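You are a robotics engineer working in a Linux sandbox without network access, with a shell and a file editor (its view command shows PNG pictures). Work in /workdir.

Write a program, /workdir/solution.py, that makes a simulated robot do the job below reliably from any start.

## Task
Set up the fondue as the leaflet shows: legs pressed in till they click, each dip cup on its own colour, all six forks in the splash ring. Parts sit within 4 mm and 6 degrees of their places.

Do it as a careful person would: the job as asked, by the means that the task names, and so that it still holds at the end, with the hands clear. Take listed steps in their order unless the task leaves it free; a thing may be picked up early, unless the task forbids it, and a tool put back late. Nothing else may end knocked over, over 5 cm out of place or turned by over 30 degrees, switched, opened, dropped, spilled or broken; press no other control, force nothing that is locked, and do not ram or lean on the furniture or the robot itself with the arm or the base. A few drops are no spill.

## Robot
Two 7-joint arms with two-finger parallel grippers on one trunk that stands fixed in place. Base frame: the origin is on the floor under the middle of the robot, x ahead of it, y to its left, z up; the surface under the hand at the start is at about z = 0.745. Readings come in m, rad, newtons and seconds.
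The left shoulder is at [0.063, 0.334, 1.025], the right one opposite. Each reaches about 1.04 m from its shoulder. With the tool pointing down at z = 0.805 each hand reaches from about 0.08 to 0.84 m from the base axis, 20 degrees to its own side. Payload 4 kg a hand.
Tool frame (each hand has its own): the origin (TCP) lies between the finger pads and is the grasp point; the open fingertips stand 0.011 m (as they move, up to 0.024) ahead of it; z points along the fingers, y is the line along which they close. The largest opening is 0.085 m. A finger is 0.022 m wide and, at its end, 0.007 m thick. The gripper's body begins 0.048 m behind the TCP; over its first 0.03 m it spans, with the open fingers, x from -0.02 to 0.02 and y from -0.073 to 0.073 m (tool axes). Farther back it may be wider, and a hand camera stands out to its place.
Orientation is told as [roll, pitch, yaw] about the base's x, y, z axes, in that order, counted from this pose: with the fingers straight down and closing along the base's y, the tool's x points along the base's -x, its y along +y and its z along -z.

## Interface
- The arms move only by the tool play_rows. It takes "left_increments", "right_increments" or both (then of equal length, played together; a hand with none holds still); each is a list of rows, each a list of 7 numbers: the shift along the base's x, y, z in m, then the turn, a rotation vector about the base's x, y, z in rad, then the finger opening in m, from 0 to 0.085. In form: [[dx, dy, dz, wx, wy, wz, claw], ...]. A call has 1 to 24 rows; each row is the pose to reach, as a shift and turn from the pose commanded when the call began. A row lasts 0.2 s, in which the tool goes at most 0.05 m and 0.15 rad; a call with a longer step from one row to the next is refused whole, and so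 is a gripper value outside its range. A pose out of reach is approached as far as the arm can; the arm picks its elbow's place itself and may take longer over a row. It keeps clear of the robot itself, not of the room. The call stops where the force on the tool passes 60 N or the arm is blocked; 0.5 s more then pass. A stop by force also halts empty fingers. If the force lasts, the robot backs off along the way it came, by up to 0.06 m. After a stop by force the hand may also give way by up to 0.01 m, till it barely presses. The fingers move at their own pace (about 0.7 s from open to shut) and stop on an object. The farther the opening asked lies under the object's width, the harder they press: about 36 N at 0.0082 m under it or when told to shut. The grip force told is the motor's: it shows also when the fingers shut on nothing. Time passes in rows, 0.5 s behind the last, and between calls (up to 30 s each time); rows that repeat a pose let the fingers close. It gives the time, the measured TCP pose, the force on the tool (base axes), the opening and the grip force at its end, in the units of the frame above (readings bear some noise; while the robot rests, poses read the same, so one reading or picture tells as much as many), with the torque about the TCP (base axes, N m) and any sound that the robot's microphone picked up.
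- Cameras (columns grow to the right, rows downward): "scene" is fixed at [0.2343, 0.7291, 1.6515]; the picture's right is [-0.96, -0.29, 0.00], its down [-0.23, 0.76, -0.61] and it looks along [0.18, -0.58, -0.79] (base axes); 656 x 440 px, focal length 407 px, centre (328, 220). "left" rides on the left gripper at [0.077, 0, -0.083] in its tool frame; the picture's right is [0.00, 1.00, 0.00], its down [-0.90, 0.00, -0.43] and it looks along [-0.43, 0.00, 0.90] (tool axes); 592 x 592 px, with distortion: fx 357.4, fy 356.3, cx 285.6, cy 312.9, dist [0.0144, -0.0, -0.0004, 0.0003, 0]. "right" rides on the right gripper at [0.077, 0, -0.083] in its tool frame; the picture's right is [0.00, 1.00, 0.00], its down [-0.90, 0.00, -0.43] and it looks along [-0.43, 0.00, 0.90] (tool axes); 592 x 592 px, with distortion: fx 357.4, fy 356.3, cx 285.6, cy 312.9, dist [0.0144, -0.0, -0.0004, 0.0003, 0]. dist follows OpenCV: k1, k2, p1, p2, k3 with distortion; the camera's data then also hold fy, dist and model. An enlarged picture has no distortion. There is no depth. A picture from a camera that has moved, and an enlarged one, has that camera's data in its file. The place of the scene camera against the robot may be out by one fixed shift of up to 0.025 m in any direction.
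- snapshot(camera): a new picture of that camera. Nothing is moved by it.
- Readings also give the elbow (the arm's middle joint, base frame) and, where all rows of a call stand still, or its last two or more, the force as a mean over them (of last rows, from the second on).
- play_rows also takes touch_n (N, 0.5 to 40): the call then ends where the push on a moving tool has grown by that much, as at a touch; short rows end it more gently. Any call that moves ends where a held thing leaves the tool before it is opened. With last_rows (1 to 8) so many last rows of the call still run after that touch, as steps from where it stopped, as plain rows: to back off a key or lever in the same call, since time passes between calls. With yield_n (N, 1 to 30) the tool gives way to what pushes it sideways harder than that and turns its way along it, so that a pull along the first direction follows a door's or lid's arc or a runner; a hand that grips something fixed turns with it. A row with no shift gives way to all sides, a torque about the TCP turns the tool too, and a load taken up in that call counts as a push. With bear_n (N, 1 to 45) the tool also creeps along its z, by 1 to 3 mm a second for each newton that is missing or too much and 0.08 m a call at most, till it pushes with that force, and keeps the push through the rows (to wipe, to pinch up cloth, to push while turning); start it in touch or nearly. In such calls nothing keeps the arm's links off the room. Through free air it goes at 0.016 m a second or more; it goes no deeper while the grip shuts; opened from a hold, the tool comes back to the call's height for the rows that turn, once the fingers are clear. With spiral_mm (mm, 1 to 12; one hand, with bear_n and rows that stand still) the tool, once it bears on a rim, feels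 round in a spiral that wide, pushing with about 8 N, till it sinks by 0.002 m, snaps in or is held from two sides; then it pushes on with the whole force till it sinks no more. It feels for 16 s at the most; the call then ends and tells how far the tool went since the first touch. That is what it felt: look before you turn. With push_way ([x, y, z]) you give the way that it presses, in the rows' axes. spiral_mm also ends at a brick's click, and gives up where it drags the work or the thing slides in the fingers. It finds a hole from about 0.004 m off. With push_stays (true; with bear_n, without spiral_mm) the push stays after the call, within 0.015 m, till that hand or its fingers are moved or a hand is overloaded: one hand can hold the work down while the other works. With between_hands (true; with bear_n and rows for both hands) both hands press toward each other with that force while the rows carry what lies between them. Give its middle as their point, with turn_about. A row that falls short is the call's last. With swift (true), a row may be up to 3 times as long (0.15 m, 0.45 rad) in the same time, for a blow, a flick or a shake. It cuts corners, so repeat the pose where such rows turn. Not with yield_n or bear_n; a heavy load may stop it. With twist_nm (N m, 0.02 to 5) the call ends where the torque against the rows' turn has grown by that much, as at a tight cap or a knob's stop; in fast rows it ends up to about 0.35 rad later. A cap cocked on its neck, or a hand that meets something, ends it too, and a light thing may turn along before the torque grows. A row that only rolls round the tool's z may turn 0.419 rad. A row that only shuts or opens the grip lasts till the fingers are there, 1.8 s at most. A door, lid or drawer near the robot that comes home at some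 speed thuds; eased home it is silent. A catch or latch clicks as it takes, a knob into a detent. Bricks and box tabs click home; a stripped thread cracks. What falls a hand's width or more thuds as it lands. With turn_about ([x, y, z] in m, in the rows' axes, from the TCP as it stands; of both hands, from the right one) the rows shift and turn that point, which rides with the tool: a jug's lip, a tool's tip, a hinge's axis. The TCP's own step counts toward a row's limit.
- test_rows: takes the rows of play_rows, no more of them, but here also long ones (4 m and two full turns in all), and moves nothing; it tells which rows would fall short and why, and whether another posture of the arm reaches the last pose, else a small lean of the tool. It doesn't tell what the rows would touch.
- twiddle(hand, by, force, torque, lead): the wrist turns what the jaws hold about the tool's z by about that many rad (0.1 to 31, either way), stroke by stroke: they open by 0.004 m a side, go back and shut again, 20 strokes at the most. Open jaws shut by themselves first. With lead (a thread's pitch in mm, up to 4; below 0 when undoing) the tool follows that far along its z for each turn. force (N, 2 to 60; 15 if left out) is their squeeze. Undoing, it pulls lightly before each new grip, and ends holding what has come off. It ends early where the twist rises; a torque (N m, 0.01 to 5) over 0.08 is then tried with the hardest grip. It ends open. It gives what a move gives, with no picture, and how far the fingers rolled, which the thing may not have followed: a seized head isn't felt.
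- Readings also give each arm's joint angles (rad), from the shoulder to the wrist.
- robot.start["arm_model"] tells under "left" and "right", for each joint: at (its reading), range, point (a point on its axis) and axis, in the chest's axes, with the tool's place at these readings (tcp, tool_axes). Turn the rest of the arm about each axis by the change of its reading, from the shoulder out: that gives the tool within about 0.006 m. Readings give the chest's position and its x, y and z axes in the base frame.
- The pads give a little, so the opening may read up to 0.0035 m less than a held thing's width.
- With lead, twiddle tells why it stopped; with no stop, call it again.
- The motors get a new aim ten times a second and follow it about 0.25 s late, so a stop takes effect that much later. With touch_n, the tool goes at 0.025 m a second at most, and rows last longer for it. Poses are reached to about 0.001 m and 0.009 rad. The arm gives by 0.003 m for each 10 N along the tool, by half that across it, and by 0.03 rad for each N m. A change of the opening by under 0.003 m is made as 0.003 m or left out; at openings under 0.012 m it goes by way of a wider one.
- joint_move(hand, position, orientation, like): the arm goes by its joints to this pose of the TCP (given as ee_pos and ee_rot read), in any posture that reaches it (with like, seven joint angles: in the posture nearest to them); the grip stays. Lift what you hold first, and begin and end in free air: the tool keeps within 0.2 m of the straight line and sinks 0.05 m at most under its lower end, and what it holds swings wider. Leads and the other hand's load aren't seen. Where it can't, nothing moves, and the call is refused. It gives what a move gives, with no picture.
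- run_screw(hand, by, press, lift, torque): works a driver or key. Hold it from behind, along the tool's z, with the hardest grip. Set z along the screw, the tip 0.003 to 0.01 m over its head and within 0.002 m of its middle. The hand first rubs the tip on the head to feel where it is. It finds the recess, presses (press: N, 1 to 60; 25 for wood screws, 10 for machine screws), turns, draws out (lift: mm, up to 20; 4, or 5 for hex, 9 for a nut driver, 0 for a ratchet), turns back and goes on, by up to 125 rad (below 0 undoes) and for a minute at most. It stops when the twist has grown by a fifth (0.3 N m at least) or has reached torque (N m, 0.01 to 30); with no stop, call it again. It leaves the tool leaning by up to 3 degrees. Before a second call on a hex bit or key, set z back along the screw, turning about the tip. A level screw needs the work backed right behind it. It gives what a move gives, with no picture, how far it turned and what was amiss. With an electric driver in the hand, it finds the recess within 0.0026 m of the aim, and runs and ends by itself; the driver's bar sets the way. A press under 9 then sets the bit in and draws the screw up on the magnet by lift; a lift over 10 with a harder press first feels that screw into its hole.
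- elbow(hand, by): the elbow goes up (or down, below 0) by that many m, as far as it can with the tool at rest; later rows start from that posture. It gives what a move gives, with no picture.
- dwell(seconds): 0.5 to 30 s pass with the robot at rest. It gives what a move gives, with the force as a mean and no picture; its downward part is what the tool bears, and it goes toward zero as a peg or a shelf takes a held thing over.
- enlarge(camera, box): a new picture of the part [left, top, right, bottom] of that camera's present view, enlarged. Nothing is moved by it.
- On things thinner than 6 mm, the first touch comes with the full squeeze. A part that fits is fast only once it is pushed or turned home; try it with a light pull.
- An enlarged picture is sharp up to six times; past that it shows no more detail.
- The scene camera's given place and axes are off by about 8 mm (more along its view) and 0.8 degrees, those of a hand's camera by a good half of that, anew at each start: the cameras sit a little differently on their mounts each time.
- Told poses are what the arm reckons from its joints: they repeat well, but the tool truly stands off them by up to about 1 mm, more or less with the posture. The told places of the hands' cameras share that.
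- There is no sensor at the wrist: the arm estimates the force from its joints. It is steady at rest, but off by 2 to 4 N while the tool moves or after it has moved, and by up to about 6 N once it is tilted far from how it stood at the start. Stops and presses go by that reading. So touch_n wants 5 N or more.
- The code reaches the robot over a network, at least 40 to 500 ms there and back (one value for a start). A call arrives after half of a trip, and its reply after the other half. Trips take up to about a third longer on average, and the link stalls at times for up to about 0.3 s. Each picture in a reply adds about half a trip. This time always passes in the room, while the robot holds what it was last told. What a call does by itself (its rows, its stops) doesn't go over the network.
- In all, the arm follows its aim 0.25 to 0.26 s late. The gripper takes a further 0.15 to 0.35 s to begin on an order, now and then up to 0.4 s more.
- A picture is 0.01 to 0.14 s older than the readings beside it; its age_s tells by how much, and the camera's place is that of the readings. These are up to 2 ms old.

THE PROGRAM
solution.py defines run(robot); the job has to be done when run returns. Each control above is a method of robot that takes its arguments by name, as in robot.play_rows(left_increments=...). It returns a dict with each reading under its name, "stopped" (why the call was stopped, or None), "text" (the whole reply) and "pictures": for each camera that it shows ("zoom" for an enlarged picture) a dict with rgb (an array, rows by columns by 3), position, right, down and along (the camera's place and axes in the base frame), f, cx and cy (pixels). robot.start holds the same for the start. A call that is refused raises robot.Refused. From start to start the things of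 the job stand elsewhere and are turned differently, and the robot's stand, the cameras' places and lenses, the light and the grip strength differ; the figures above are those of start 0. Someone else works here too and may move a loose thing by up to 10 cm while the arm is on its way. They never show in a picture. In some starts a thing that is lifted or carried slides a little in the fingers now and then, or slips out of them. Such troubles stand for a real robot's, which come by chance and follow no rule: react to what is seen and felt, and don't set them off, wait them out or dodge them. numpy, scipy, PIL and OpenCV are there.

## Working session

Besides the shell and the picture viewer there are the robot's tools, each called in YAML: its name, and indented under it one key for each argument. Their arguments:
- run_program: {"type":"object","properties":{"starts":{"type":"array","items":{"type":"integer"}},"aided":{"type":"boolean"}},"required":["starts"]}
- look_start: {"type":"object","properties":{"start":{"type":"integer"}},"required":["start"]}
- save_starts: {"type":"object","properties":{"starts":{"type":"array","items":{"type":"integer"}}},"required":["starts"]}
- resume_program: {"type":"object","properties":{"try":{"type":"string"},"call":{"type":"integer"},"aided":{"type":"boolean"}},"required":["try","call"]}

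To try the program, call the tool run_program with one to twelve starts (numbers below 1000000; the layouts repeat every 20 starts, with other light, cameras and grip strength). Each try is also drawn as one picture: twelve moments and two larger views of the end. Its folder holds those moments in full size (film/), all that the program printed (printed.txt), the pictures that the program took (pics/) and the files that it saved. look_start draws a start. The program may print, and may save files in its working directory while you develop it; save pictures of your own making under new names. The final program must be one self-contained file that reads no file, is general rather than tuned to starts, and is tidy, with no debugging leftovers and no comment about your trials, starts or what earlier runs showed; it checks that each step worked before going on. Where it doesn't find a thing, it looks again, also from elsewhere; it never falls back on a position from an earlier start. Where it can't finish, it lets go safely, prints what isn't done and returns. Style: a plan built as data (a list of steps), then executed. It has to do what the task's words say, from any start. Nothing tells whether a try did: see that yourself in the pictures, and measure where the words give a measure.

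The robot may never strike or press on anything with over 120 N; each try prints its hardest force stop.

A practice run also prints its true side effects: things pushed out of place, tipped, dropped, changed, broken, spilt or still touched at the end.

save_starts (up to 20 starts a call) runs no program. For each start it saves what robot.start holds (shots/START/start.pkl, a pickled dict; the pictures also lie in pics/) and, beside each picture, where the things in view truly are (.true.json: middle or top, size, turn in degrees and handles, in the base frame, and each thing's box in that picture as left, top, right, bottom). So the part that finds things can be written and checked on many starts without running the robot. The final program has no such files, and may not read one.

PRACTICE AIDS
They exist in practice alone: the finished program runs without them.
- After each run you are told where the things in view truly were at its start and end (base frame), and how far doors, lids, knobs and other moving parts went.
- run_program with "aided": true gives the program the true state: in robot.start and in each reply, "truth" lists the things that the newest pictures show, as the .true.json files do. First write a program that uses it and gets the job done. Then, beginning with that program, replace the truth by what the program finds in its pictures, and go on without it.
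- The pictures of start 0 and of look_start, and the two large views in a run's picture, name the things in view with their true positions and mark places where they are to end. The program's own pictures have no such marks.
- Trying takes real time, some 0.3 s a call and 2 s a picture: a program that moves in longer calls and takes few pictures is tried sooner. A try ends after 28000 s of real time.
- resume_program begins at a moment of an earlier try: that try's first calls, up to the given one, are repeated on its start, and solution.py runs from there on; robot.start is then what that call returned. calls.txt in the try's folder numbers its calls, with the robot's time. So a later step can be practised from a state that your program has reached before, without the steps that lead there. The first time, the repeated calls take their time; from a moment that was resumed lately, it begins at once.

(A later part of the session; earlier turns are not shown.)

```bash
cd /workdir; cat dev/p7_job.py
```

```text
# ---------------------------------------------------------------- doing the job

FIRST_LOOKS = [(0.42, 0.12, 1.08), (0.55, 0.05, 1.10), (0.36, -0.02, 1.10), (0.45, 0.25, 1.10)]
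SURVEY = [(-0.04, 0.08, 1.08), (0.17, 0.08, 1.06), (0.2, 0.30, 1.07), (0.0, 0.33, 1.10)]
BEYOND_DOUBT, STRAY_SURE = 0.7, 0.55
TOUCH = 7
TRIES = 9


class Job:
    def __init__(self, robot):
        self.readings = dict(robot.start)
        self.arms = [Arm(robot, self.readings, "left", 1), Arm(robot, self.readings, "right", -1)]
        self.room = None
        self.busy = None  # the arm that is away from its rest
        self.move = None  # the move that it makes
        self.load = None  # the part that it holds, with its pose in the tool frame
        self.tried = []   # the arms and tool poses with which this step has been tried
        self.tours = 0

    # ------------------------------------------------------------ getting about

    def rest_pose(self, arm):
        return arm.facing(0.33, self.room.middle + 0.44 * arm.side if self.room else 0.33 * arm.side, 1.14)

    def rest(self):
        if self.busy:
            self.travel(self.busy, self.rest_pose(self.busy))
            self.busy = None

    def travel(self, arm, goal, opening=None):
        """Bring the hand to the goal over the top of what stands between; the fingers are set up there."""
        if self.busy is not arm:
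            self.rest()
            self.busy = arm
        points = hand_points(round(max(arm.width, opening or 0), 3))
        up, over = self.room.route(arm, goal, np.vstack([points, *(self.load.blocks() if self.load else [])]))
        for go, pose in ((arm.move, up), (arm.swing, over), (arm.move, goal)):
            if np.abs(pose - arm.aim).max() > 1e-4:
                there = go(pose) or (not arm.stopped and arm.move(pose))
                self.check_hold(arm)
                if not there:
                    raise Failed("the arm was stopped on its way")
            if opening and pose is up and abs(arm.width - min(opening, WIDEST)) > 3 * MM:
                arm.grip(opening)

    def check_hold(self, arm):
        if self.load and arm.width < 0.5 * self.move.grasp.width:
            self.load = None
            raise Failed("the part has slipped out of the fingers")

    # ------------------------------------------------------------ looking

    def tour(self, arm, places):
        """Views from places given against the board's middle, on the arm's own side."""
        x, y = self.room.board.pose[:2, 3]
        views = []
        for ahead, aside, height, *twist in places:
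            self.travel(arm, arm.facing(x + ahead, y + aside * arm.side, height, *twist), WIDEST)
            views.append(arm.look())
        return views

    def look_over(self):
        """Views of the whole table, each time from somewhat different places."""
        self.tours += 1
        ahead, aside = around(5, 0.05)[2 * self.tours % 5]
        places = [(x + ahead, y + aside, z, 0.4 + 0.4 * (self.tours % 3)) for x, y, z in SURVEY]
        arms = sorted(self.arms, key=lambda arm: arm is not self.busy)
        views = self.tour(arms[0], places) + self.tour(arms[1], places)
        if not self.follow_board(views):
            self.search_board(views)
        return views

    def look_round(self, place):
        """Close views of a place from all sides."""
        room, views = self.room, []
        arm = max(self.arms, key=lambda arm: arm.side * (place[1] - room.middle) + 0.2 * (arm is self.busy))
        for twist in (0.4, 1.9, 3.4, 4.9):
            for height in np.arange(0.13, 0.3, 0.02):
                pose = arm.facing(*place + height * UP, twist, back=0.04)
                if pose is not None and room.clearance(carry(pose, hand_points(WIDEST)), room.obstacles()) > 0.03:
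                    self.travel(arm, pose, WIDEST)
                    views.append(arm.look())
                    break
        if not views:
            raise Failed("the hand cannot get near enough to look")
        return views

    def sights_of(self, thing, views):
        """The views without what stands in front of this thing."""
        sights = []
        for view in views:
            eye = view.camera[:3, 3]
            points = carry(thing.pose, thing.kind.shape.outline(carry(inverse(thing.pose), eye), 0.4)[0][0])
            if view.shows(view.project(points)).any() or view is views[0]:
                blocks = [block for other in self.room.things if other is not thing and other.kind is not BOARD
                          for block in other.blocks_before(points, eye)]
                blocks += [carry(view.tool, block) for block in self.load.blocks()] if self.load else []
                sights.append(view.without(blocks))
        return sights

    def measure(self, views, thing, twist=np.pi):
        """Bring a standing thing's pose up to date. Tells whether it is there, or None if the views cannot tell."""
        kind, views = thing.kind, self.sights_of(thing, views)
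        if agreement(views, kind.shape, thing.pose)[1] < 0.3:
            return None
        pose, _ = locate(views, kind, thing.pose, 4 * MM, twist)
        pose, support = fit(views, kind.shape, pose, (2 * MM, 2 * MM, MM, 0.02, 0.02, 0.03 if kind.folds else 1e-5),
                            frame(carry(pose, (0, 0, kind.top / 2))))
        thing.sureness = sureness_of(views, kind, pose, support)
        if thing.sureness > SURE:
            thing.pose = pose
        return bool(thing.sureness > SURE)

    # ------------------------------------------------------------ the board

    def begin(self):
        """Bring the arms into a known posture, calibrate the cameras on the board and find the parts."""
        for arm in self.arms[::-1]:
            arm.move(raised(arm.aim, max(0.0, 1.1 - arm.aim[2, 3])))
            arm.swing(self.rest_pose(arm))
        self.busy = arm = self.arms[0]
        for place in FIRST_LOOKS:
            arm.swing(arm.facing(*place))
            board = find_board(arm.look())
            if board is not None:
                break
        else:
            raise Failed("the board was not found")
        self.room = room = Room(board)
        views = self.calibrated_views(self.arms[0]) + self.calibrated_views(self.arms[1])
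        room.seat_colours = {spot: colour_of(tint(views, room.board.pose @ upright(*MM * np.array(spot), 0), 6, 8))
                             for spot in CUP_SEATS}
        if len(set(room.seat_colours.values())) < len(CUP_SEATS):
            raise Failed("the colours on the board could not be told apart")
        room.leaflet = find_leaflet(views, room.board.pose)
        self.find_standing(views)

    def calibrated_views(self, arm):
        views = self.tour(arm, [(0, 0, 1.0, 2.1), (0, 0, 1.0, 0.4)] + SURVEY)
        arm.mount, self.room.board.pose = calibrate(views, self.room.board.pose)
        return [arm.view_of(view.picture) for view in views]

    def follow_board(self, views):
        """Bring the board's pose up to date; False if the views show that it has gone."""
        board = self.room.board
        views = self.sights_of(board, views)
        if agreement(views, BOARD.shape, board.pose)[1] < 0.1:
            return True
        found, _ = best_near(views, BOARD.shape, board.pose, (3 * MM, 3 * MM, 0, 0, 0, 0.02),
                             (0.75 * MM, 0.75 * MM, 1, 1, 1, 0.005))
        pose, support = better_fit(views, BOARD.shape, board.pose, found, (MM, MM, 1e-5, 1e-5, 1e-5, 0.005))
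        if support > SURE:
            self.room.move_board(pose)
        return support > SURE

    def search_board(self, views):
        before = self.room.board.pose
        pose, _ = best_near(views, BOARD.shape, before, (0.12, 0.12, 0, 0, 0, 0.5), (6 * MM, 6 * MM, 1, 1, 1, 0.04))
        self.room.move_board(fit(views, BOARD.shape, pose, ON_TABLE, reaches=(5 * MM, *WIDE_REACHES))[0])
        if not self.follow_board(views):
            self.room.move_board(before)
            raise Failed("the board was not found again")

    # ------------------------------------------------------------ keeping track of the parts

    def find_standing(self, views):
        """Add the missing parts that stand on the table or in their holders. Gives those."""
        room = self.room
        built = [block for thing in room.placed.values() if thing is not room.board for block in thing.blocks()]
        found = recognise([view.without(built) for view in views], room.missing(), room.table, room.loose)
        room.loose += found
        room.note_holders()
        return found

    def examine(self, sort, place):
        """Look closely at a place; if a part of this sort is there, however it lies, add it."""
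        views = [view.without(self.room.known_blocks()) for view in self.look_round(place)]
        thing = however_it_lies(views, sort, place)
        if thing.sureness > STRAY_SURE:
            if not thing.fallen:
                thing.pose, _ = locate(views, thing.kind, thing.pose, 3 * MM, np.pi)
            self.room.loose.append(thing)

    def suspects(self, sort, views, known):
        """Places where a missing part may lie, the likeliest first."""
        yield from (thing.middle for thing in known if thing.sort == sort)
        views = [view.without(self.room.known_blocks()) for view in views]
        guesses = [however_it_lies(views, sort, place) for place in coloured_places(views, sort, self.room.table, 8)]
        yield from (thing.middle for thing in sorted(guesses, key=lambda thing: -thing.sureness)[:3])

    def survey(self, step):
        """Take stock after a mishap, and search for this step's part if it is missing."""
        room, views = self.room, self.look_over()
        room.loose = [thing for thing in room.loose if thing.fallen or self.measure(views, thing) is not False]
        for seat in room.free_seats(step):
            seated = Thing(step.kind, seat, step.colour)
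            if room.missing()[step.sort] and self.measure(views, seated) and self.inspect(step, seated):
                room.loose += [seated] if seated.sureness > STRAY_SURE else []
        doubtful = [thing for thing in room.loose if thing.fallen and thing.sort == step.sort]
        doubtful += [thing for thing in self.find_standing(views)
                     if thing.kind.all_round and thing.sureness < BEYOND_DOUBT and not room.in_holder(thing)]
        room.loose = [thing for thing in room.loose if thing not in doubtful]
        if step.kind.all_round and room.missing()[step.sort]:
            for place in self.suspects(step.sort, views, doubtful):
                self.examine(step.sort, place)
                if not room.missing()[step.sort]:
                    break

    def inspect(self, step, thing):
        """Whether close views from all sides show the thing, and show it sitting right."""
        views = self.look_round(thing.middle)
        self.follow_board(views)
        return self.measure(views, thing) and self.room.sits_right(step, thing)

    # ------------------------------------------------------------ handling a part

    def take(self, move):
        arm, thing, grasp, kind = move.arm, move.thing, move.grasp, move.thing.kind
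        self.tried.append((arm, thing.pose @ grasp.pose))
        self.travel(arm, raised(thing.pose @ grasp.pose, look_height(kind)), grasp.opening)
        if not thing.fallen:
            pose, sureness = locate(self.sights_of(thing, [arm.look()]), kind, thing.pose, 4 * MM, 0.06)
            if sureness < SURE:
                self.room.loose.remove(thing)
                raise Failed("the part is not where it was")
            moved, thing.pose = gap(pose, thing.pose), pose
            if moved > 2 * MM:
                arm.move(raised(pose @ grasp.pose, look_height(kind) - 0.02))
        tool = thing.pose @ grasp.pose
        if not arm.move(tool, 0.005, touch_n=TOUCH):
            if arm.pose[2, 3] - tool[2, 3] > 2.5 * MM:
                raise Failed("the fingers met something on the way down")
            arm.move(raised(arm.aim, MM))
        arm.grip(0.0)
        if abs(arm.width - grasp.width) > 3 * MM + 0.04 * grasp.width:
            arm.release(grasp.opening)
            raise Failed("the fingers did not close on the part")
        self.move, self.load = move, Thing(kind, inverse(arm.pose) @ thing.pose, thing.colour)
        self.room.loose.remove(thing)
        arm.move(raised(arm.aim, lift_height(kind)), 0.02)
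        self.check_hold(arm)

    def measure_load(self, arm, view):
        """See how the part really sits in the fingers."""
        kind = self.load.kind
        shape = kind.in_hand or (kind.all_round if self.move.thing.fallen else kind.shape)
        pose = view.tool @ self.load.pose
        pivot = view.tool @ frame((0, 0, fingertip(arm.width) - np.ptp(kind.grip) / 2 * MM))
        views = [view]
        if kind.in_hand:
            view = copy(view)
            view.clear, view.slopes = np.ones_like(view.clear), {}
            views = [view, arm.look_closely(view, carry(pose, [(0, 0, 0), (0, 0, 0.4 * kind.top)]))]
        spans = (5 * MM + 7 * MM * np.sin(tilt_of(self.load.pose)), 0, 12 * MM, 0, 0.14, 0)
        steps = (MM, 1, MM, 1, 1.5 * MM / max(kind.top, kind.radius), 1)
        slid, _ = best_near(views[:1], shape, pose, spans, steps, pivot)
        spread = (2 * MM, MM, 2 * MM, 0.015, 0.03, 0.015 if kind.folds or self.move.thing.fallen else 1e-5)
        pose, support = better_fit(views, shape, pose, slid, spread, pivot, WIDE_REACHES[2:] + (0.4 * MM,))
        if support > SURE:
            self.load.pose = inverse(view.tool) @ pose

    def measure_host(self, step, view):
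        """See where the seat really is."""
        if not self.follow_board([view]):
            raise Failed("the board is not where it was")
        host = self.room.placed[step.host]
        if host is not self.room.board:
            pose, support = fit(self.sights_of(host, [view]), host.kind.shape, host.pose,
                                (MM, MM, 1e-5, 1e-5, 1e-5, 0.01 if host.kind.folds else 1e-5))
            if support > SURE:
                host.pose = pose

    def lower(self, arm, goal):
        """Lower the held part to the goal, till it touches."""
        kind, tool = self.load.kind, goal @ inverse(self.load.pose)
        if arm.move(raised(tool, (kind.entry + 8) * MM), 0.01):
            arm.move(raised(tool, -6 * MM), 0.005 if kind is FORK else 0.003, touch_n=TOUCH)
        self.check_hold(arm)

    def put(self, arm, step, goal):
        """Bring the held part into the seat at the goal."""
        kind, room = step.kind, self.room
        turned = inverse(room.seat_near(step, goal)) @ goal

        def seat():
            return room.seat_near(step, goal) @ turned

        def height_left():
            return carry(arm.pose @ self.load.pose - seat(), (0, 0, kind.top / 2))[2]

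        self.travel(arm, raised(seat(), hover_height(kind)) @ inverse(self.load.pose))
        for attempt in range(4):
            view = arm.look()
            self.measure_load(arm, view)
            self.measure_host(step, view)
            self.lower(arm, seat())
            if height_left() > 4 * MM and attempt > 1 and kind is not FORK:
                arm.feel_in()
            if height_left() < 4 * MM:
                return
            arm.move(raised(arm.aim, hover_height(kind) - height_left()), 0.02)
            self.check_hold(arm)
        raise Failed("the part does not go into its seat")

    def press_home(self, arm):
        """Press the held leg in till it clicks; if it slides in upright fingers, press on its shoulder."""
        leg = arm.pose @ self.load.pose
        if not arm.heard_click:
            arm.move(raised(arm.aim, -0.018), 0.0015, touch_n=20)
        clicked = arm.heard_click
        for force in (24, 36):
            if not clicked and not self.move.thing.fallen:
                arm.release(self.move.grasp.opening)
                over_shoulder = tool_on(carry(leg, (LEG_SHOULDER + 5) * MM * UP), arm.aim[:3, :3], 0, 0)
                arm.move(over_shoulder, 0.01)
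                arm.grip(0.0)
                arm.move(raised(arm.aim, -0.036), 0.0015, touch_n=force)
                clicked = arm.heard_click
        self.load.pose = inverse(arm.pose) @ leg
        return clicked

    def let_go(self, arm):
        thing, self.load = replace(self.load, pose=arm.pose @ self.load.pose), None
        arm.release(self.move.grasp.opening)
        self.room.loose.append(thing)
        arm.move(raised(arm.aim, look_height(thing.kind)), 0.02)
        return thing

    def set_down(self, arm, goal):
        self.travel(arm, raised(goal, hover_height(self.load.kind)) @ inverse(self.load.pose))
        self.measure_load(arm, arm.look())
        self.lower(arm, goal)
        return self.let_go(arm)

    def put_back(self, arm):
        """Return the held part to where it came from, or else set it down under the hand."""
        try:
            self.set_down(arm, self.move.thing.pose)
        except Failed:
            if self.load:
                arm.move(raised(arm.aim, TABLE - arm.aim[2, 3]), 0.005, touch_n=TOUCH)
                self.let_go(arm)

    # ------------------------------------------------------------ one step

    def choose(self, step, things):
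        """The next move for a step. A part that has fallen or is half in its seat comes first."""
        room, options = self.room, []
        for thing in things:
            plan = self.arms, thing, room.seats_for(step, thing), room.obstacles(but=thing), self.tried
            move = room.move_to_seat(*plan)
            if move.cost == np.inf and (thing.fallen or len(things) == 1):
                move = room.move_to_open(*plan)
            urgent = thing.fallen or gap(room.seat_near(step, thing.pose), thing.pose) < AT_SEAT
            options += [(not urgent, move.cost, move)] if move.cost < np.inf else []
        if not options:
            raise Failed("no grasp reaches the part" if things else "the part was not found")
        return min(options, key=lambda option: option[:2])[2]

    def advance(self, step):
        """Make one move: bring the step's part into its seat, or at least into a handier pose."""
        room = self.room
        things = [thing for thing in room.loose if thing.sort == step.sort]
        for thing in things:
            if not step.clicks and room.sits_right(step, thing):
                return room.settle(step, thing)
        move = self.choose(step, things)
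        self.take(move)
        arm = move.arm
        if not move.to_seat:
            thing = self.set_down(arm, move.goal)
            room.loose.remove(thing)
            return self.examine(thing.sort, thing.middle)
        self.put(arm, step, move.goal)
        clicked = step.clicks and self.press_home(arm)
        thing = self.let_go(arm)
        views = [arm.look()]
        plain = self.measure(views, thing, 0.15) and turned_so(self.sights_of(thing, views), thing.kind, thing.pose)
        if step.clicks and not clicked:
            raise Failed("the leg did not click")
        if not (clicked or (plain and room.sits_right(step, thing)) or self.inspect(step, thing)):
            raise Failed("the part does not sit right")
        room.settle(step, thing)

    def accomplish(self, step):
        """Keep at a step till it is done, and take stock after each mishap."""
        self.tried, mishap = [], False
        for _ in range(TRIES):
            try:
                if mishap:
                    self.survey(step)
                mishap = False
                self.advance(step)
            except Failed as trouble:
                print(f"{step.name}: {trouble}")
                mishap = True
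                if self.load:
                    self.put_back(self.busy)
            if step.name in self.room.placed:
                return
        raise Failed(f"gave up on the {step.name}")

    # ------------------------------------------------------------ the whole job

    def undone(self, plan):
        return [step for step in plan if not self.room or step.name not in self.room.placed]

    def review(self, plan):
        """Strike off the cups and forks that have left their seats."""
        room, views = self.room, self.look_over()
        for step in plan:
            thing = room.placed[step.name]
            if step.kind in (CUP, FORK):
                in_order = self.measure(views, thing) is not False and room.sits_right(step, thing)
                if not (in_order or self.inspect(step, thing)):
                    print(f"{step.name}: it has left its seat")
                    del room.placed[step.name]
                    room.loose += [] if room.sits_right(step, thing) else [thing]

    def execute(self, plan):
        """Do the steps in their order, then look the result over and repeat what has come undone."""
        self.begin()
        for _ in range(3):
            if self.undone(plan):
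                for step in self.undone(plan):
                    self.accomplish(step)
                self.review(plan)

    def withdraw(self):
        """Take the hands clear."""
        if self.room:
            try:
                self.rest()
            except Failed:
                self.busy.move(raised(self.busy.aim, 0.15))


def run(robot):
    job = Job(robot)
    try:
        job.execute(PLAN)
    except Failed as trouble:
        print("Stopped:", trouble)
    job.withdraw()
    undone = [step.name for step in job.undone(PLAN)]
    print("Not done: " + ", ".join(undone) if undone else "The fondue is set up.")
```

```bash
cd /workdir; cat dev/debug.py dev/slips.py dev/fallsim.py dev/plansim.py dev/strays.py; cat /tmp/t.py; cat dev/det.py; cat dev/lg.sh; ls runs; df -h /workdir /tmp; free -g; nproc
```

```text
# ================================================================ development hooks
import pickle as _pk, time as _time, os as _os
np.set_printoptions(suppress=True, precision=1, linewidth=250)
_LOG = []; _J = []; _N = [0]; _FITS = []; _CALLS = [0]
def _log(*a):
    if not _LOG: _LOG.append(open('log.txt', 'w', buffering=1))
    print(f"{_J[0].readings['time']:6.1f} c{_CALLS[0]}" if _J else '', *a, file=_LOG[0])
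def _p(pose): return f"{pose[:3,3]*1e3} yaw {yaw_of(pose)/DEG:.1f} tilt {tilt_of(pose)/DEG:.1f}"
_KN = {v: k for k, v in list(globals().items()) if isinstance(v, Kind)}
class _Robot:
    def __init__(s, r): s._r = r; s.start = r.start; s.Refused = r.Refused
    def __getattr__(s, name):
        def f(**kw):
            _CALLS[0] += 1
            try: r = getattr(s._r, name)(**kw)
            except s._r.Refused as e: _log('   REFUSED', name, e); raise
            if name in ('snapshot', 'enlarge'): return r
            h = kw.get('hand') or ('left' if 'left_increments' in kw else 'right')
            extra = [l[:150] for l in r['text'].split('\n') if l and not l.startswith(('hardest', 'stops so', 'left_', 'right_', 'chest', 'time', 'left joints', 'right joints'))]
            opts = {k: v for k, v in kw.items() if k.endswith(('_n', '_mm'))}
            _log('     .', name[:5], h[0], opts or '', np.array(r[h + '_ee_pos']) * 1e3, 'F', r[h + '_contact_force'], 'w', round(r[h + '_gripper_width'] * 1e3, 1), 'q3', r[h + '_joint angles'][2], 'q7', r[h + '_joint angles'][6], extra or '')
            return r
        return f
def _wrap(owner, name, after):
    f = owner[name] if isinstance(owner, dict) else getattr(owner, name)
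    def g(*a, **k):
        _FITS.clear(); t = _time.process_time()
        r = f(*a, **k)
        after(r, _time.process_time() - t, *a, **k); _FITS.clear()
        return r
    if isinstance(owner, dict): owner[name] = g
    else: setattr(owner, name, g)
_fit = fit
def fit(views, shape, pose, *a, **k):
    r = _fit(views, shape, pose, *a, **k); _FITS.append((views, shape, *r)); return r
_view_of = Arm.view_of
def _vo(self, picture):
    v = _view_of(self, picture); _N[0] += 1; v.n = _N[0]
    _os.makedirs('v', exist_ok=True)
    _pk.dump((dict(picture, rgb=cv2.imencode('.jpg', picture['rgb'], [cv2.IMWRITE_JPEG_QUALITY, 97, cv2.IMWRITE_JPEG_SAMPLING_FACTOR, cv2.IMWRITE_JPEG_SAMPLING_FACTOR_444])[1]), v.tool, self.mount, self.width), open(f'v{v.n:03d}.pkl', 'wb'))
    return v
Arm.view_of = _vo
def _draw(tag, fits):
    ims = {}
    for views, shape, pose, sup in fits:
        for v in views[:4]:
            if v.n not in ims:
                im = np.clip(255 * (np.clip(v.image, 0, 255) / 255) ** .7, 0, 255); im[v.clear < 1] *= (1, .88, 1.); ims[v.n] = np.ascontiguousarray(im.astype(np.uint8)[:, :, ::-1])
            U = v.project(shape.outline(carry(inverse(pose), v.camera[:3, 3]))[0][0], pose)
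            for u in U[v.shows(U)]: cv2.circle(ims[v.n], tuple((u * 16).astype(int)), 16, (0, 255, 0), -1, cv2.LINE_AA, 4)
    for n, im in ims.items(): cv2.imwrite(f'o{n:03d}_{tag}.jpg', im[::-1, ::-1])
    return list(ims)
def _sup(): return ' '.join(f'{f[3]:.2f}' for f in _FITS)
_locate = locate; _QUIET = [0]
def locate(views, kind, pose, span, twist=0.0):
    r = _locate(views, kind, pose, span, twist)
    if len(views) == 1 and span > 3.5 * MM and not _QUIET[0]:
        _log('   locate', _KN[kind], 'sure %.2f' % r[1], 'd', (r[0][:3, 3] - pose[:3, 3]) * 1e3, 'dyaw %.1f' % (wrap(yaw_of(r[0]) - yaw_of(pose)) / DEG), _p(r[0]), _draw('loc', _FITS[-1:]))
    return r
_wrap(globals(), 'calibrate', lambda r, t, *a: _log('cal', _p(r[1]), [1e3 * x for x in difference(inverse(CAMERA) @ r[0], np.eye(4))], _sup()))
_wrap(globals(), 'find_leaflet', lambda r, t, *a: _log('leaflet', _p(r), _sup(), '%.1fs' % t))
def _t(x): return f"{_KN[x.kind][:3]}{x.colour[:1]}({x.pose[0,3]*1e3:.0f},{x.pose[1,3]*1e3:.0f} s{x.sureness:.2f}{' FALLEN' if x.fallen else ''})"
_wrap(Job, 'find_standing', lambda r, t, s, v: _log('STOCK %.1fs' % t, v[0].n, v[-1].n, 'new:', *map(_t, r), '| old:', *[_t(x) for x in s.room.loose if x not in r]))
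def _mv(m):
    a, b = m.thing.pose @ m.grasp.pose, m.goal @ m.grasp.pose
    return f"{m.arm.name} cost {m.cost:.1f} lean {np.arccos(min(1,-a[2,2]))/DEG:.0f}->{np.arccos(min(1,-b[2,2]))/DEG:.0f} w {m.grasp.width*1e3:.0f} {'seat' if m.to_seat else 'OPEN'} {_p(m.goal)}"
_wrap(Job, 'choose', lambda r, t, s, step, things: _log('STEP', step.name, '%.1fs' % t, _p(r.thing.pose), _mv(r)))
_wrap(globals(), 'however_it_lies', lambda r, t, v, sort, place: _log('   lies', len(v), 'views', v[0].n, '%.1fs' % t, place * 1e3, '->', r.middle * 1e3, 'yaw %.0f tilt %.1f sure %.2f' % (yaw_of(r.pose) / DEG, tilt_of(r.pose) / DEG, r.sureness), _draw('lies', _FITS[-1:]) if len(v) < 5 else ''))
_ml = Job.measure_load
def _measure_load(s, arm, view):
    _FITS.clear(); before = s.load.pose; r = _ml(s, arm, view); d = s.load.pose @ inverse(before)
    c = np.array([0, 0, fingertip(arm.width) - np.ptp(s.load.kind.grip) / 2 * MM])
    _log('   load', _sup(), 'slid', (carry(d, c) - c) * 1e3, 'turned deg', difference(d, np.eye(4))[1] / DEG, 'foot', (s.load.pose[:3, 3] - before[:3, 3]) * 1e3, _draw('load', _FITS))
    return r
Job.measure_load = _measure_load
_wrap(Job, 'measure_host', lambda r, t, s, step, view: _log('   host', _sup(), _p(s.room.placed[step.host].pose), _draw('host', _FITS) if step.kind is FORK else ''))
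_lg = Job.let_go
def _let_go(s, arm, *a):
    _log('   let go at', _p(arm.pose @ s.load.pose), 'level %.1f' % (((arm.pose @ s.load.pose)[2, 3] - TABLE) * 1e3)); return _lg(s, arm, *a)
Job.let_go = _let_go
_in = Job.measure
def _measure(s, views, thing, *twist):
    _QUIET[0] = 1; _FITS.clear(); before = thing.pose; r = _in(s, views, thing, *twist); _QUIET[0] = 0; k = thing.kind
    st = [t for t in PLAN if t.sort == thing.sort and t.host in s.room.placed]
    seat = s.room.seat_near(st[0], thing.pose) if st else None
    near = seat is not None and gap(seat, thing.pose) < .02
    if near or not r or len(views) == 1:
        ref = seat if near else before
        _log('   inspect' if len(views) == 1 else '   INSPECT4' if len(views) < 5 else '     review', _KN[k], thing.colour, r, 'sure %.2f' % thing.sureness, 'off', carry(thing.pose - ref, (0, 0, k.top / 2)) * 1e3, 'dyaw %.1f' % (wrap(yaw_of(thing.pose) - yaw_of(ref), 2 * np.pi / k.folds) / DEG) if k.folds else '', 'tilt %.1f' % (tilt_of(thing.pose) / DEG), _draw('insp', _FITS[-1:]) if len(views) < 5 else '')
    _FITS.clear()
    return r
Job.measure = _measure
_ji = Job.__init__
def _init(s, robot): _ji(s, robot); _J[:] = [s]
Job.__init__ = _init
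_print = print
def print(*a, **k):
    if 'file' not in k: _log('PRINT', *a)
    _print(*a, **k)
_run = run
def run(robot):
    try: _run(_Robot(robot))
    except Exception:
        import traceback; _log(traceback.format_exc()); raise
    import resource; _log('peak MB', resource.getrusage(resource.RUSAGE_SELF).ru_maxrss // 1000, 'cpu', round(_time.process_time()))

# ================================================================ development: forced slips
_SLIP = {'at': None, 'seen': set(), 'rng': None}
_CHANCE = {BURNER: .5, REGULATOR: .5, LEG: .5, CUP: .3, POT_RING: .5, POT: .4, SPLASH_RING: .5, FORK: .35}
_take = Job.take
def _take2(s, move):
    if _SLIP['rng'] is None: _SLIP['rng'] = np.random.default_rng(int(abs(s.arms[0].robot.start['left_ee_pos'][0]) * 1e6) + _SEED)
    rng = _SLIP['rng']; n = len(s.room.placed)
    _SLIP['at'] = None
    _SLIP['arm'] = n not in _SLIP['seen'] and rng.random() < _CHANCE[move.thing.kind]
    _SLIP['seen'].add(n)
    return _take(s, move)
Job.take = _take2
_getattr = _Robot.__getattr__
def _slipping(s, name):
    f = _getattr(s, name)
    if name not in ('play_rows', 'joint_move'): return f
    def g(**kw):
        job = _J[0]
        if job.load and _SLIP.get('arm'):
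            _SLIP['arm'] = False; _SLIP['at'] = job.readings['time'] + _SLIP['rng'].uniform(1, 4.5)
        if not job.load or _SLIP['at'] is None: return f(**kw)
        arm = job.busy; key = arm.name + '_increments'; left = _SLIP['at'] - job.readings['time'] - .6
        if name == 'joint_move':
            way = unit(np.array(kw['position']) - arm.aim[:3, 3]); n = int(np.clip(left / .2, 0, 5)) + 3
            rows = [[*(way * .025 * (i + 1)), 0, 0, 0, 0.] for i in range(n)]; first = n - 3
        else:
            rows = kw[key]; first = int(max(0, left / .2))
            if first >= len(rows) + 2 or 'touch_n' in kw: return f(**kw)
            rows = [list(r) for r in rows + [rows[-1]] * 5][:max(len(rows), first + 3)][:24]
        for r in rows[first:]: r[6] = arm.width + .004
        _SLIP['at'] = None; _log('FORCED SLIP', name, first, len(rows))
        _getattr(s, 'play_rows')(**{key: np.array(rows).tolist()})
        return _getattr(s, 'play_rows')(**{key: [[0, 0, 0, 0, 0, 0, 0.]]})
    return g
_Robot.__getattr__ = _slipping
"""Offline: can the planner bring back parts that lie anywhere near where they were taken?"""
import sys,copy as _c
exec(open('dev/plansim.py').read().replace("if __name__=='__main__':","if 0:"))
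def fall(room,thing,rng):
    k=thing.kind; obs=room.obstacles(but=thing)
    for _ in range(200):
        p=thing.pose[:2,3]+rng.normal(0,.07,2)
        tilt=k.lies_at if k.holder or (k is not REGULATOR and rng.random()<.6) else 180
        pose=tipped(k,(*p,0),rng.uniform(0,2*np.pi),tilt*DEG); pose=raised(pose,TABLE-lowest(k,pose))
        t=Thing(k,pose,thing.colour); pts=np.vstack([np.linspace(b[::2],b[1::2],8).reshape(-1,3) for b in t.blocks()])
        if room.clearance(pts,obs)>0 and pts[:,0].min()>room.table[0]+.04: return t,room.clearance(pts*(1,1,0)+(0,0,TABLE),obs)
    return None,0
res=Counter()
for s in map(int,sys.argv[2:]):
    rng=np.random.default_rng(s); job=fake(s); room=job.room=world(s); out=[]; t0=time.time()
    for a in job.arms: a.aim=job.rest_pose(a)
    for step in PLAN:
        things=[t for t in room.loose if t.sort==step.sort]
        if not things: room.placed[step.name]=Thing(step.kind,room.free_seats(step)[0]); continue
        if step.kind.all_round and any(w in step.name for w in sys.argv[1].split(',')):
            keep=(list(room.loose),dict(room.placed),[a.aim for a in job.arms],job.busy)
            thing=job.choose(step,things).thing; t,c=fall(room,thing,rng); room.loose.remove(thing); room.loose.append(t); o=[]; t1=time.time()
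            try:
                for _ in range(4):
                    move=job.choose(step,[t]); t=carry_out(job,move); o.append(tag(move))
                    if move.to_seat: break
                else: raise Failed('loops')
                res[step.name[:3] if step.kind is not CUP else 'cup','ok']+=1
                out.append(step.name[:2]+':'+'+'.join(o)+'[%.0fs]'%(time.time()-t1))
            except Failed as e:
                res[step.name[:3] if step.kind is not CUP else 'cup','FAIL']+=1; job.load=None
                out.append(f'\n    FAIL {step.name} {o} {e} at {t.middle*1e3} tilt {tilt_of(t.pose)/DEG:.0f} yaw {yaw_of(t.pose)/DEG:.0f} clear {c*1e3:.0f} board {room.board.pose[:2,3]*1e3} [{time.time()-t1:.0f}s]\n   ')
            room.loose,room.placed,aims,job.busy=keep
            for a,aim in zip(job.arms,aims): a.aim=aim
        do_step(job,step,[])
    print(s,'%.0fs'%(time.time()-t0),*out,flush=True)
print(sorted(res.items()))
"""Offline: plan and route the whole job on the true layouts, with a robot that does as told."""
import pickle,time,json,sys,glob
for f in sorted(glob.glob('dev/p[1-9]*.py')): exec(open(f).read())
np.set_printoptions(suppress=True,precision=2,linewidth=200)
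KN={'burner cup':BURNER,'flame regulator':REGULATOR,'pot ring':POT_RING,'fondue pot':POT,'splash ring':SPLASH_RING,'fondue fork':FORK}
def world(s,rng=None):
    T={}
    for f in glob.glob(f'shots/{s}/pics/*.true.json'):
        for t in json.load(open(f))['things']: T[t['name'],tuple(t['centre'])]=t
    T=list(T.values()); b=[t for t in T if t['name']=='fondue board'][0]
    room=Room(upright(*b['centre'][:2],TABLE,b['yaw']*DEG)); x,y=b['centre'][:2]
    room.seat_colours=dict(zip(CUP_SEATS,TINTS))
    for t in T:
        k=CUP if 'dip cup' in t['name'] else KN.get(t['name'])
        if k:
            p=upright(*t['centre'][:2],TABLE+k.level*MM,t['yaw']*DEG)@upright(-.04 if k is POT else 0,-.0125 if k is POT_RING else 0,0)
            room.loose.append(Thing(k,p,t['name'].split()[0] if k is CUP else ''))
    for i in range(3): room.loose.append(Thing(LEG,upright(x+.13+.05*i,y+.235,TABLE+.004)))
    room.leaflet=upright(max([x+.275]+[t.pose[0,3]+.04 for t in room.loose if t.kind is CUP and abs(t.pose[1,3]-y)<.2]),y+.02,TABLE)
    room.note_holders()
    return room
def fake(s):
    class R: start=pickle.load(open(f'shots/{s}/start.pkl','rb'))
    job=Job(R)
    for a in job.arms:
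        def go(goal,*r,a=a,**k):
            if a.ease(goal)<-.12: print('   !!reach',a.name,goal[:3,3],a.posture(goal))
            a.aim=goal; return True
        a.move=a.swing=go
        a.grip=lambda o,a=a: job.readings.update({a.name+'_gripper_width':min(o,WIDEST)})
    job.check_hold=lambda arm:None
    return job
def carry_out(job,move):
    room=job.room; thing,arm,grasp=move.thing,move.arm,move.grasp; k=thing.kind
    job.travel(arm,raised(thing.pose@grasp.pose,look_height(k)),grasp.opening); arm.grip(grasp.width); arm.move(raised(thing.pose@grasp.pose,lift_height(k)))
    room.loose.remove(thing); job.load=Thing(k,inverse(grasp.pose)); job.move=move
    job.travel(arm,raised(move.goal,hover_height(k))@grasp.pose); job.load=None; arm.grip(grasp.opening); arm.move(raised(move.goal@grasp.pose,look_height(k)))
    t=Thing(k,move.goal,thing.colour); room.loose.append(t); return t
def tag(move):
    a,b=move.thing.pose@move.grasp.pose,move.goal@move.grasp.pose
    return f"{move.arm.name[0]}{np.arccos(min(1,-a[2,2]))/DEG:.0f}"+(f">{np.arccos(min(1,-b[2,2]))/DEG:.0f}" if move.thing.fallen else '')+('' if move.to_seat else 'OPEN')+(f"({move.cost:.0f})" if move.cost>4 else '')
def do_step(job,step,out):
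    room=job.room
    for _ in range(4):
        move=job.choose(step,[t for t in room.loose if t.sort==step.sort]); t=carry_out(job,move)
        out.append(f"{step.name[:2]}:"+tag(move))
        if move.to_seat: return room.settle(step,t)
    raise Failed('loops')
if __name__=='__main__':
  for s in map(int,sys.argv[1:]):
    job=fake(s); room=job.room=world(s); out=[]; t0=time.time()
    for a in job.arms: a.aim=job.rest_pose(a)
    for step in PLAN:
        try:
            if not any(t.sort==step.sort for t in room.loose): out.append(step.name+' unseen'); room.placed[step.name]=Thing(step.kind,room.free_seats(step)[0]); continue
            do_step(job,step,out)
        except Failed as e:
            out.append(f'[{step.name} FAILED {e} load={bool(job.load)}]'); job.load=None; room.placed[step.name]=Thing(step.kind,room.free_seats(step)[0])
    print(s,'%.0fs'%(time.time()-t0),*out,flush=True)
import sys; sys.path.insert(0,'dev')
exec(open('dev/det.py').read())
END={1:dict(burner=(272,399,762),reg=(387,367,756),fork=[(344,-152,805),(581,-234,752)],green=(608,137,769),yellow=(602,73,765),blue=(513,352,769),white=(531,76,765)),
3:dict(burner=(339,300,762),reg=(380,277,770),fork=[(511,-279,754),(832,-288,752)],green=(589,92,769),yellow=(639,-70,765),blue=(586,154,765),white=(672,-286,765)),
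9:dict(burner=(315,361,774),reg=(440,266,756),fork=[(452,-305,794),(530,-297,759)],green=(566,-29,769),yellow=(646,30,769),blue=(662,-108,765),white=(708,-248,769)),
10:dict(burner=(354,236,762),reg=(706,320,756),fork=[(473,-243,752),(793,-165,752)],green=(744,-256,765),yellow=(778,113,769),blue=(389,26,765),white=(754,-19,769)),
11:dict(burner=(532,340,762),reg=(428,260,755),fork=[(583,-265,844),(519,100,773)],green=(608,-13,769),yellow=(705,207,769),blue=(701,296,769),white=(603,-89,765)),
13:dict(burner=(273,189,762),reg=(398,135,756),fork=[(455,-260,752)],green=(607,-208,765),yellow=(540,-40,765),blue=(671,188,765),white=(621,-328,765))}
def scene(s):
    run=f'014_start{s}'; B,L,H,loose,ns=pickle.load(open(f'runs/{run}/state9.pkl','rb'))
    V=[lv(run,n) for n in ns]; things=[Thing(globals()[k],p,c) for k,p,c in loose]
    sheet=carry(L,[(x,y,z) for x,z in((0,0),(.155,.27),(.17,0)) for y in(-.215,.215)])
    for v in V: v.hide([b for t in things for b in t.blocks()]+[sheet])
    x,y=B[:2,3]
    return V,(x-.2,x+.46,y-.58,y+.66),things
import sys; sys.path.insert(0,'dev')
exec(open('dev/det.py').read())
import re,functools
lv=functools.lru_cache(12)(lv)
def contrast(views,sort,pose):
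    kind=sort[0]; _,_,radius,bottom,top=kind.bulk[0]; total=seen=0; F=[]
    for view in views:
        mask=painted(view,sort,wood_round(pose[:3,3]))
        inner,outer=[cv2.convexHull(np.clip(view.project(MM*np.array([(x,y,z) for x,y in around(16,radius+m) for z in(bottom-m,top+m)]),pose),-9999,9999).astype(np.int32)) for m in(-.15*radius,5+.15*radius)]
        zones=np.zeros_like(view.clear); cv2.fillConvexPoly(zones,outer,1); cv2.fillConvexPoly(zones,inner,2); zones*=view.clear
        share=min(1,(zones==2).sum()/max(cv2.contourArea(inner),1))
        if share>.1 and (zones==1).any():
            total+=share*(mask[zones==2].mean()-mask[zones==1].mean()); seen+=share
    return total/max(seen,1.5),seen
for s in map(int,sys.argv[1:]):
    run=f'015_start{s}'; sort=None; n=0
    for l in open(f'runs/{run}/log.txt'):
        m=re.search(r'PRINT (.*?):',l)
        if m and not m[1].startswith(('Stop','Not')): sort=next(t for t in PLAN if t.name==m[1]).sort
        m=re.search(r'lies (\d) views (\d+) .*-> \[(.*?)\] yaw (\S+) tilt (\S+) sure (\S+) ?(.*)',l)
        if m:
            n+=1
            if s in(14,17) and n>22: break
            ns=eval(m[7]) if m[7].strip() else range(int(m[2]),int(m[2])+8)
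            p=tipped(sort[0],np.array(m[3].split(),float)*MM,float(m[4])*DEG,float(m[5])*DEG)
            c,seen=contrast([lv(run,i) for i in ns],sort,p)
            print(s,l[:7],'far ' if m[1]=='8' else 'NEAR',[k for k,v in KN.items() if v is sort[0]][0],sort[1],m[3],'sup',m[6],'con %.2f seen %.1f'%(c,seen),'low %.0f'%(1e3*(lowest(sort[0],p)-TABLE)))
import pickle,time,json,sys,glob
for f in('p1_base','p2_parts','p3_see','p4_arm','p5_find','p5b_stray','p6_room'): exec(open(f'dev/{f}.py').read())
np.set_printoptions(suppress=True,precision=2,linewidth=200)
def truth(s):
    T={}
    for f in glob.glob(f'shots/{s%20}/pics/*.true.json'):
        for t in json.load(open(f))['things']: T[t['name'],tuple(t['centre'])]=t
    return list(T.values())
def views_of(f):
    d=pickle.load(open(f,'rb'))
    return [View(p,t,d[a]['mount'],.085) for a in d for p,t in d[a]['views']],d['left']['board']
KN={'burner':BURNER,'reg':REGULATOR,'leg':LEG,'cup':CUP,'ring':POT_RING,'pot':POT,'splash':SPLASH_RING,'fork':FORK}
def near(T,p):
    t=min(T,key=lambda t:np.hypot(*(np.array(t['centre'][:2])-p[:2,3]))); return t['name'][:12],round(1e3*np.hypot(*(np.array(t['centre'][:2])-p[:2,3]))),t['yaw']
def lv(run,n):
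    p,tool,mount,w=pickle.load(open(f'runs/{run}/v{n:03d}.pkl','rb')); p['rgb']=cv2.imdecode(p['rgb'],1); v=View(p,tool,mount,w); v.n=n; return v
def first(run): return [lv(run,n) for n in (*range(8,14),*range(20,26))]
def up(x,y,z,yaw=0): return upright(x*MM,y*MM,z*MM,yaw*DEG)
def pic(v,items=(),crop=None,size=592,gain=.65):
    """crop: world points to frame"""
    im=np.clip(255*(np.clip(v.image,0,255)/255)**gain,0,255); im[v.clear<1]*=(1,.88,1.); im=np.ascontiguousarray(im.astype(np.uint8)[:,:,::-1])
    lo,k=np.zeros(2),size/v.size[0]
    if crop is not None:
        U=v.project(crop); s=np.ptp(U,axis=0).max()+30; lo=(U.max(0)+U.min(0))/2-s/2; k=size/s
    im=cv2.warpAffine(im,np.array([[k,0,-k*lo[0]],[0,k,-k*lo[1]]]),(size,size),flags=cv2.INTER_CUBIC)
    for i,(s,p) in enumerate(items):
        U=v.project(s.outline(carry(inverse(p),v.camera[:3,3]))[0][0],p)
        for u in (U[v.shows(U)]-lo)*k: cv2.circle(im,tuple((u*16).astype(int)),14,[(0,255,0),(255,0,255),(255,255,0)][i%3],-1,cv2.LINE_AA,4)
    return im
def save(ims,cols=3,size=592,out='/tmp/a.png'):
    import sheet; sheet.sheet(ims,out,cols,1,1,size)
#!/bin/bash
# lg.sh run_start [from regexp] [n lines] : log without call lines
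awk -v pat="${2:-.}" '$0 ~ pat {f=1} f' runs/$1/log.txt | grep -v ' c[0-9]* *\. ' | cut -c1-170 | head -${3:-60}
002_start0
003_start0
004_start6
005_start6
006_start0
007_start0
008_start1
008_start12
008_start3
008_start9
009_start3
013_start0
013_start12
013_start2
013_start4
013_start5
013_start6
013_start7
013_start8
014_start1
014_start10
014_start11
014_start13
014_start3
014_start9
015_start14
015_start15
015_start16
015_start17
015_start18
015_start19
Filesystem      Size  Used Avail Use% Mounted on
/dev/vda        252G  3.3G   78G   5% /
/dev/vda        252G  3.3G   78G   5% /
               total        used        free      shared  buff/cache   available
Mem:               3           0           3           0           0           3
Swap:              0           0           0
2
```

```bash
cd /workdir; grep -h -A6 -B3 REFUSED runs/015_*/log.txt | cut -c1-260 | head -50; grep -c REFUSED runs/01[345]_*/log.txt
```

```text
1525.3 c723      . play_ r  [ 523.7 -181.   772.6] F [1.4, 1.2, 2.0] w 13.1 q3 -0.11 q7 2.541 
1526.7 c724      . play_ r  [ 523.6 -180.5  962.6] F [0.7, 1.0, -0.1] w 13.1 q3 0.037 q7 1.963 
1529.3 c725      . play_ r  [ 523.5 -181.3 1013.8] F [2.7, 1.2, -1.1] w 13.1 q3 0.051 q7 1.834 
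1530.7 c726    REFUSED joint_move it found no way there; nothing moved
1530.7 c727      . play_ r  [ 477.2   -6.1 1127.8] F [1.5, -1.2, -3.2] w 13.1 q3 0.265 q7 -0.895 
1536.1 c728      . play_ r  [ 471.3   15.6 1142.5] F [1.3, 0.3, -2.0] w 13.1 q3 0.298 q7 -1.162 
1537.4 c729      . play_ r  [ 471.3   15.3 1104.5] F [0.5, 0.2, -1.4] w 13.1 q3 0.291 q7 -1.07 
1538.2 c731    load 0.75 0.71 slid [-0.3  0.1 -0.5] turned deg [ 0.2  0.8 -0.4] foot [ 0.9 -1.  -2.2] [230, 231]
1538.2 c731    host 0.64 [462.8  77.8 904.8] yaw -30.3 tilt 0.1 [230]
1538.2 c732      . play_ r  [ 472.4   14.2 1086. ] F [0.5, -0.6, -1.9] w 13.1 q3 0.286 q7 -1.035 
--
 452.0 c188      . play_ l  [352.9 301.1 772.2] F [-1.5, -0.4, -1.1] w 13.6 q3 -0.094 q7 -0.342 
 453.8 c189      . play_ l  [352.3 301.3 872.4] F [-2.3, 1.8, -0.2] w 13.6 q3 0.023 q7 -0.642 
 455.8 c190      . play_ l  [352.3 301.2 872. ] F [-2.4, 2.3, -0.2] w 13.6 q3 0.021 q7 -0.641 
 457.0 c191    REFUSED joint_move it found no way there; nothing moved
 457.0 c192      . play_ l  [450.8  37.7 899.7] F [-1.3, 0.5, 0.4] w 13.6 q3 0.956 q7 -3.058 ['left hand out of reach, approached as far as the arm can: row 21 (row 21: joint 6, 7 at its end (1 is at the shoulder); short by 0.009 m and 0.052 rad']
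 463.0 c193      . play_ l  [450.8  37.8 900.4] F [-1.0, -0.3, 0.6] w 13.6 q3 0.955 q7 -3.058 ['left hand out of reach, approached as far as the arm can: row 1 (row 1: joint 6, 7 at its end (1 is at the shoulder); short by 0.014 m and 0.087 rad)']
 464.2 c194      . play_ l  [450.1  37.2 899.2] F [-1.8, 0.1, 1.6] w 13.6 q3 0.956 q7 -3.058 ['left hand out of reach, approached as far as the arm can: row 1 (row 1: joint 6, 7 at its end (1 is at the shoulder); short by 0.013 m and 0.087 rad)']
 465.3 c194 PRINT leg 2: the arm was stopped on its way
 465.3 c195      . play_ l  [448.8  38.1 910. ] F [-1.8, -0.3, -0.1] w 13.6 q3 0.958 q7 -3.067 
 466.7 c196      . joint l  [352.6 300.9 872.2] F [-1.6, 1.2, -2.1] w 13.6 q3 0.031 q7 -0.637 
runs/013_start0/log.txt:0
runs/013_start12/log.txt:0
runs/013_start2/log.txt:0
runs/013_start4/log.txt:1
runs/013_start5/log.txt:0
runs/013_start6/log.txt:0
runs/013_start7/log.txt:0
runs/013_start8/log.txt:0
runs/014_start1/log.txt:0
runs/014_start10/log.txt:0
runs/014_start11/log.txt:0
runs/014_start13/log.txt:0
runs/014_start3/log.txt:0
runs/014_start9/log.txt:0
runs/015_start14/log.txt:0
runs/015_start15/log.txt:1
runs/015_start16/log.txt:0
runs/015_start17/log.txt:0
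runs/015_start18/log.txt:1
runs/015_start19/log.txt:0
```

```bash
cd /workdir; grep -h -A5 -B4 REFUSED runs/013_start4/log.txt | cut -c1-260; sed -n '/ 449\./,/ 475\./p' runs/015_start18/log.txt | cut -c1-200 | head -5; grep -B12 REFUSED runs/015_start18/log.txt | grep -v ' c[0-9]* *\. ' | cut -c1-200; grep -A12 REFUSED runs/015_start18/log.txt | tail -5| cut -c1-200
```

```text
 359.9 c196      . play_ l  [506.4  70.4 897.9] F [-0.3, -0.6, 1.7] w 28.5 q3 -0.017 q7 1.581 
 361.2 c197    inspect POT_RING  True 0.78 0.77 off [-0.2 -0.4  0.2] dyaw 0.1 tilt 0.1 [58]
 361.2 c197 STEP pot 0.1s [ 370.3 -296.4  745. ] yaw -78.0 tilt 0.0 [0 0] left lean -0
 361.2 c198      . play_ l  [506.3  70.7 896.9] F [0.5, 0.4, 0.9] w 24.4 q3 -0.017 q7 1.581 
 363.3 c199    REFUSED joint_move it found no way there; nothing moved
 363.3 c200      . play_ l  [ 331.3 -239.6  894.3] F [-0.1, -1.1, 0.1] w 24.4 q3 -0.096 q7 1.237 ['left hand out of reach, approached as far as the arm can: row 10 (row 10: the arm would meet the other arm; short by 0.009 m and 0.0 rad)']
 366.3 c200 PRINT pot: the arm was stopped on its way
 366.3 c201      . play_ l  [ 331.3 -239.5  894.5] F [-0.6, -1.1, 0.3] w 85.1 q3 -0.098 q7 1.239 
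 368.0 c202      . joint l  [ 378.6  209.2 1080.2] F [-0.7, 0.0, 0.9] w 85.1 q3 0.002 q7 2.34 
 372.2 c204      . joint l  [ 588.9  209.2 1059.7] F [-0.6, -0.2, 0.4] w 85.1 q3 -0.007 q7 2.346 
1417.8 c551 STEP pot ring 0.1s [418.7 449.4 746.7] yaw -49.4 tilt 0.5 left cost 0.3 lean 1->0 w 8 seat [388.6 -41.6 821.7] yaw -95.2 tilt 0.0
1417.8 c552      . play_ r  [349.6  83.6 880.6] F [0.8, -0.5, -1.0] w 73.2 q3 -0.066 q7 1.267 
1419.9 c553      . joint r  [ 329.4 -488.7 1140.5] F [0.5, -1.1, 0.0] w 73.2 q3 0.187 q7 2.747 
1425.3 c554      . play_ l  [ 329.9  392.  1139.8] F [-1.4, 0.0, -1.4] w 28.8 q3 0.075 q7 2.74 
1427.3 c555      . joint l  [458.6 410.5 856.6] F [-1.1, 0.8, -0.5] w 28.8 q3 -0.033 q7 2.548 
 438.4 c183    lies 4 views 65 1.2s [352.5 271.6 752.8] -> [352.5 271.5 751.9] yaw 90 tilt 89.7 sure 0.82 [65, 66, 67, 68]
 438.4 c183 STEP leg 2 0.1s [352.4 237.5 751.7] yaw 89.8 tilt 89.7 left cost 4.0 lean 30->60 w 14 seat [463.7 -47.6 753. ] yaw -140.0 tilt 0.0
 457.0 c191    REFUSED joint_move it found no way there; nothing moved
 476.8 c199    load 0.83 0.46 slid [ 0.9  0.4 -1.2] turned deg [ 0.2 -0.3  0.2] foot [ 0.7  0.2 -1.4] [69, 70]
 476.8 c200      . play_ l  [352.1 299.8 792.3] F [-1.2, 1.3, -0.8] w 13.6 q3 -0.065 q7 -0.408 
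 479.8 c201      . play_ l {'touch_n': 7} [352.5 299.6 772.1] F [-0.2, 2.6, -1.7] w 13.6 q3 -0.096 q7 -0.342 ["stopped in row 10 (left hand): the force on the tool changed by as much as was asked; the
 482.8 c201    let go at [352.6 237.4 752.5] yaw 167.8 tilt 90.0 level 7.5
 482.8 c202      . play_ l  [352.4 299.5 772.1] F [-0.6, 2.2, -2.3] w 28.4 q3 -0.096 q7 -0.342 
```

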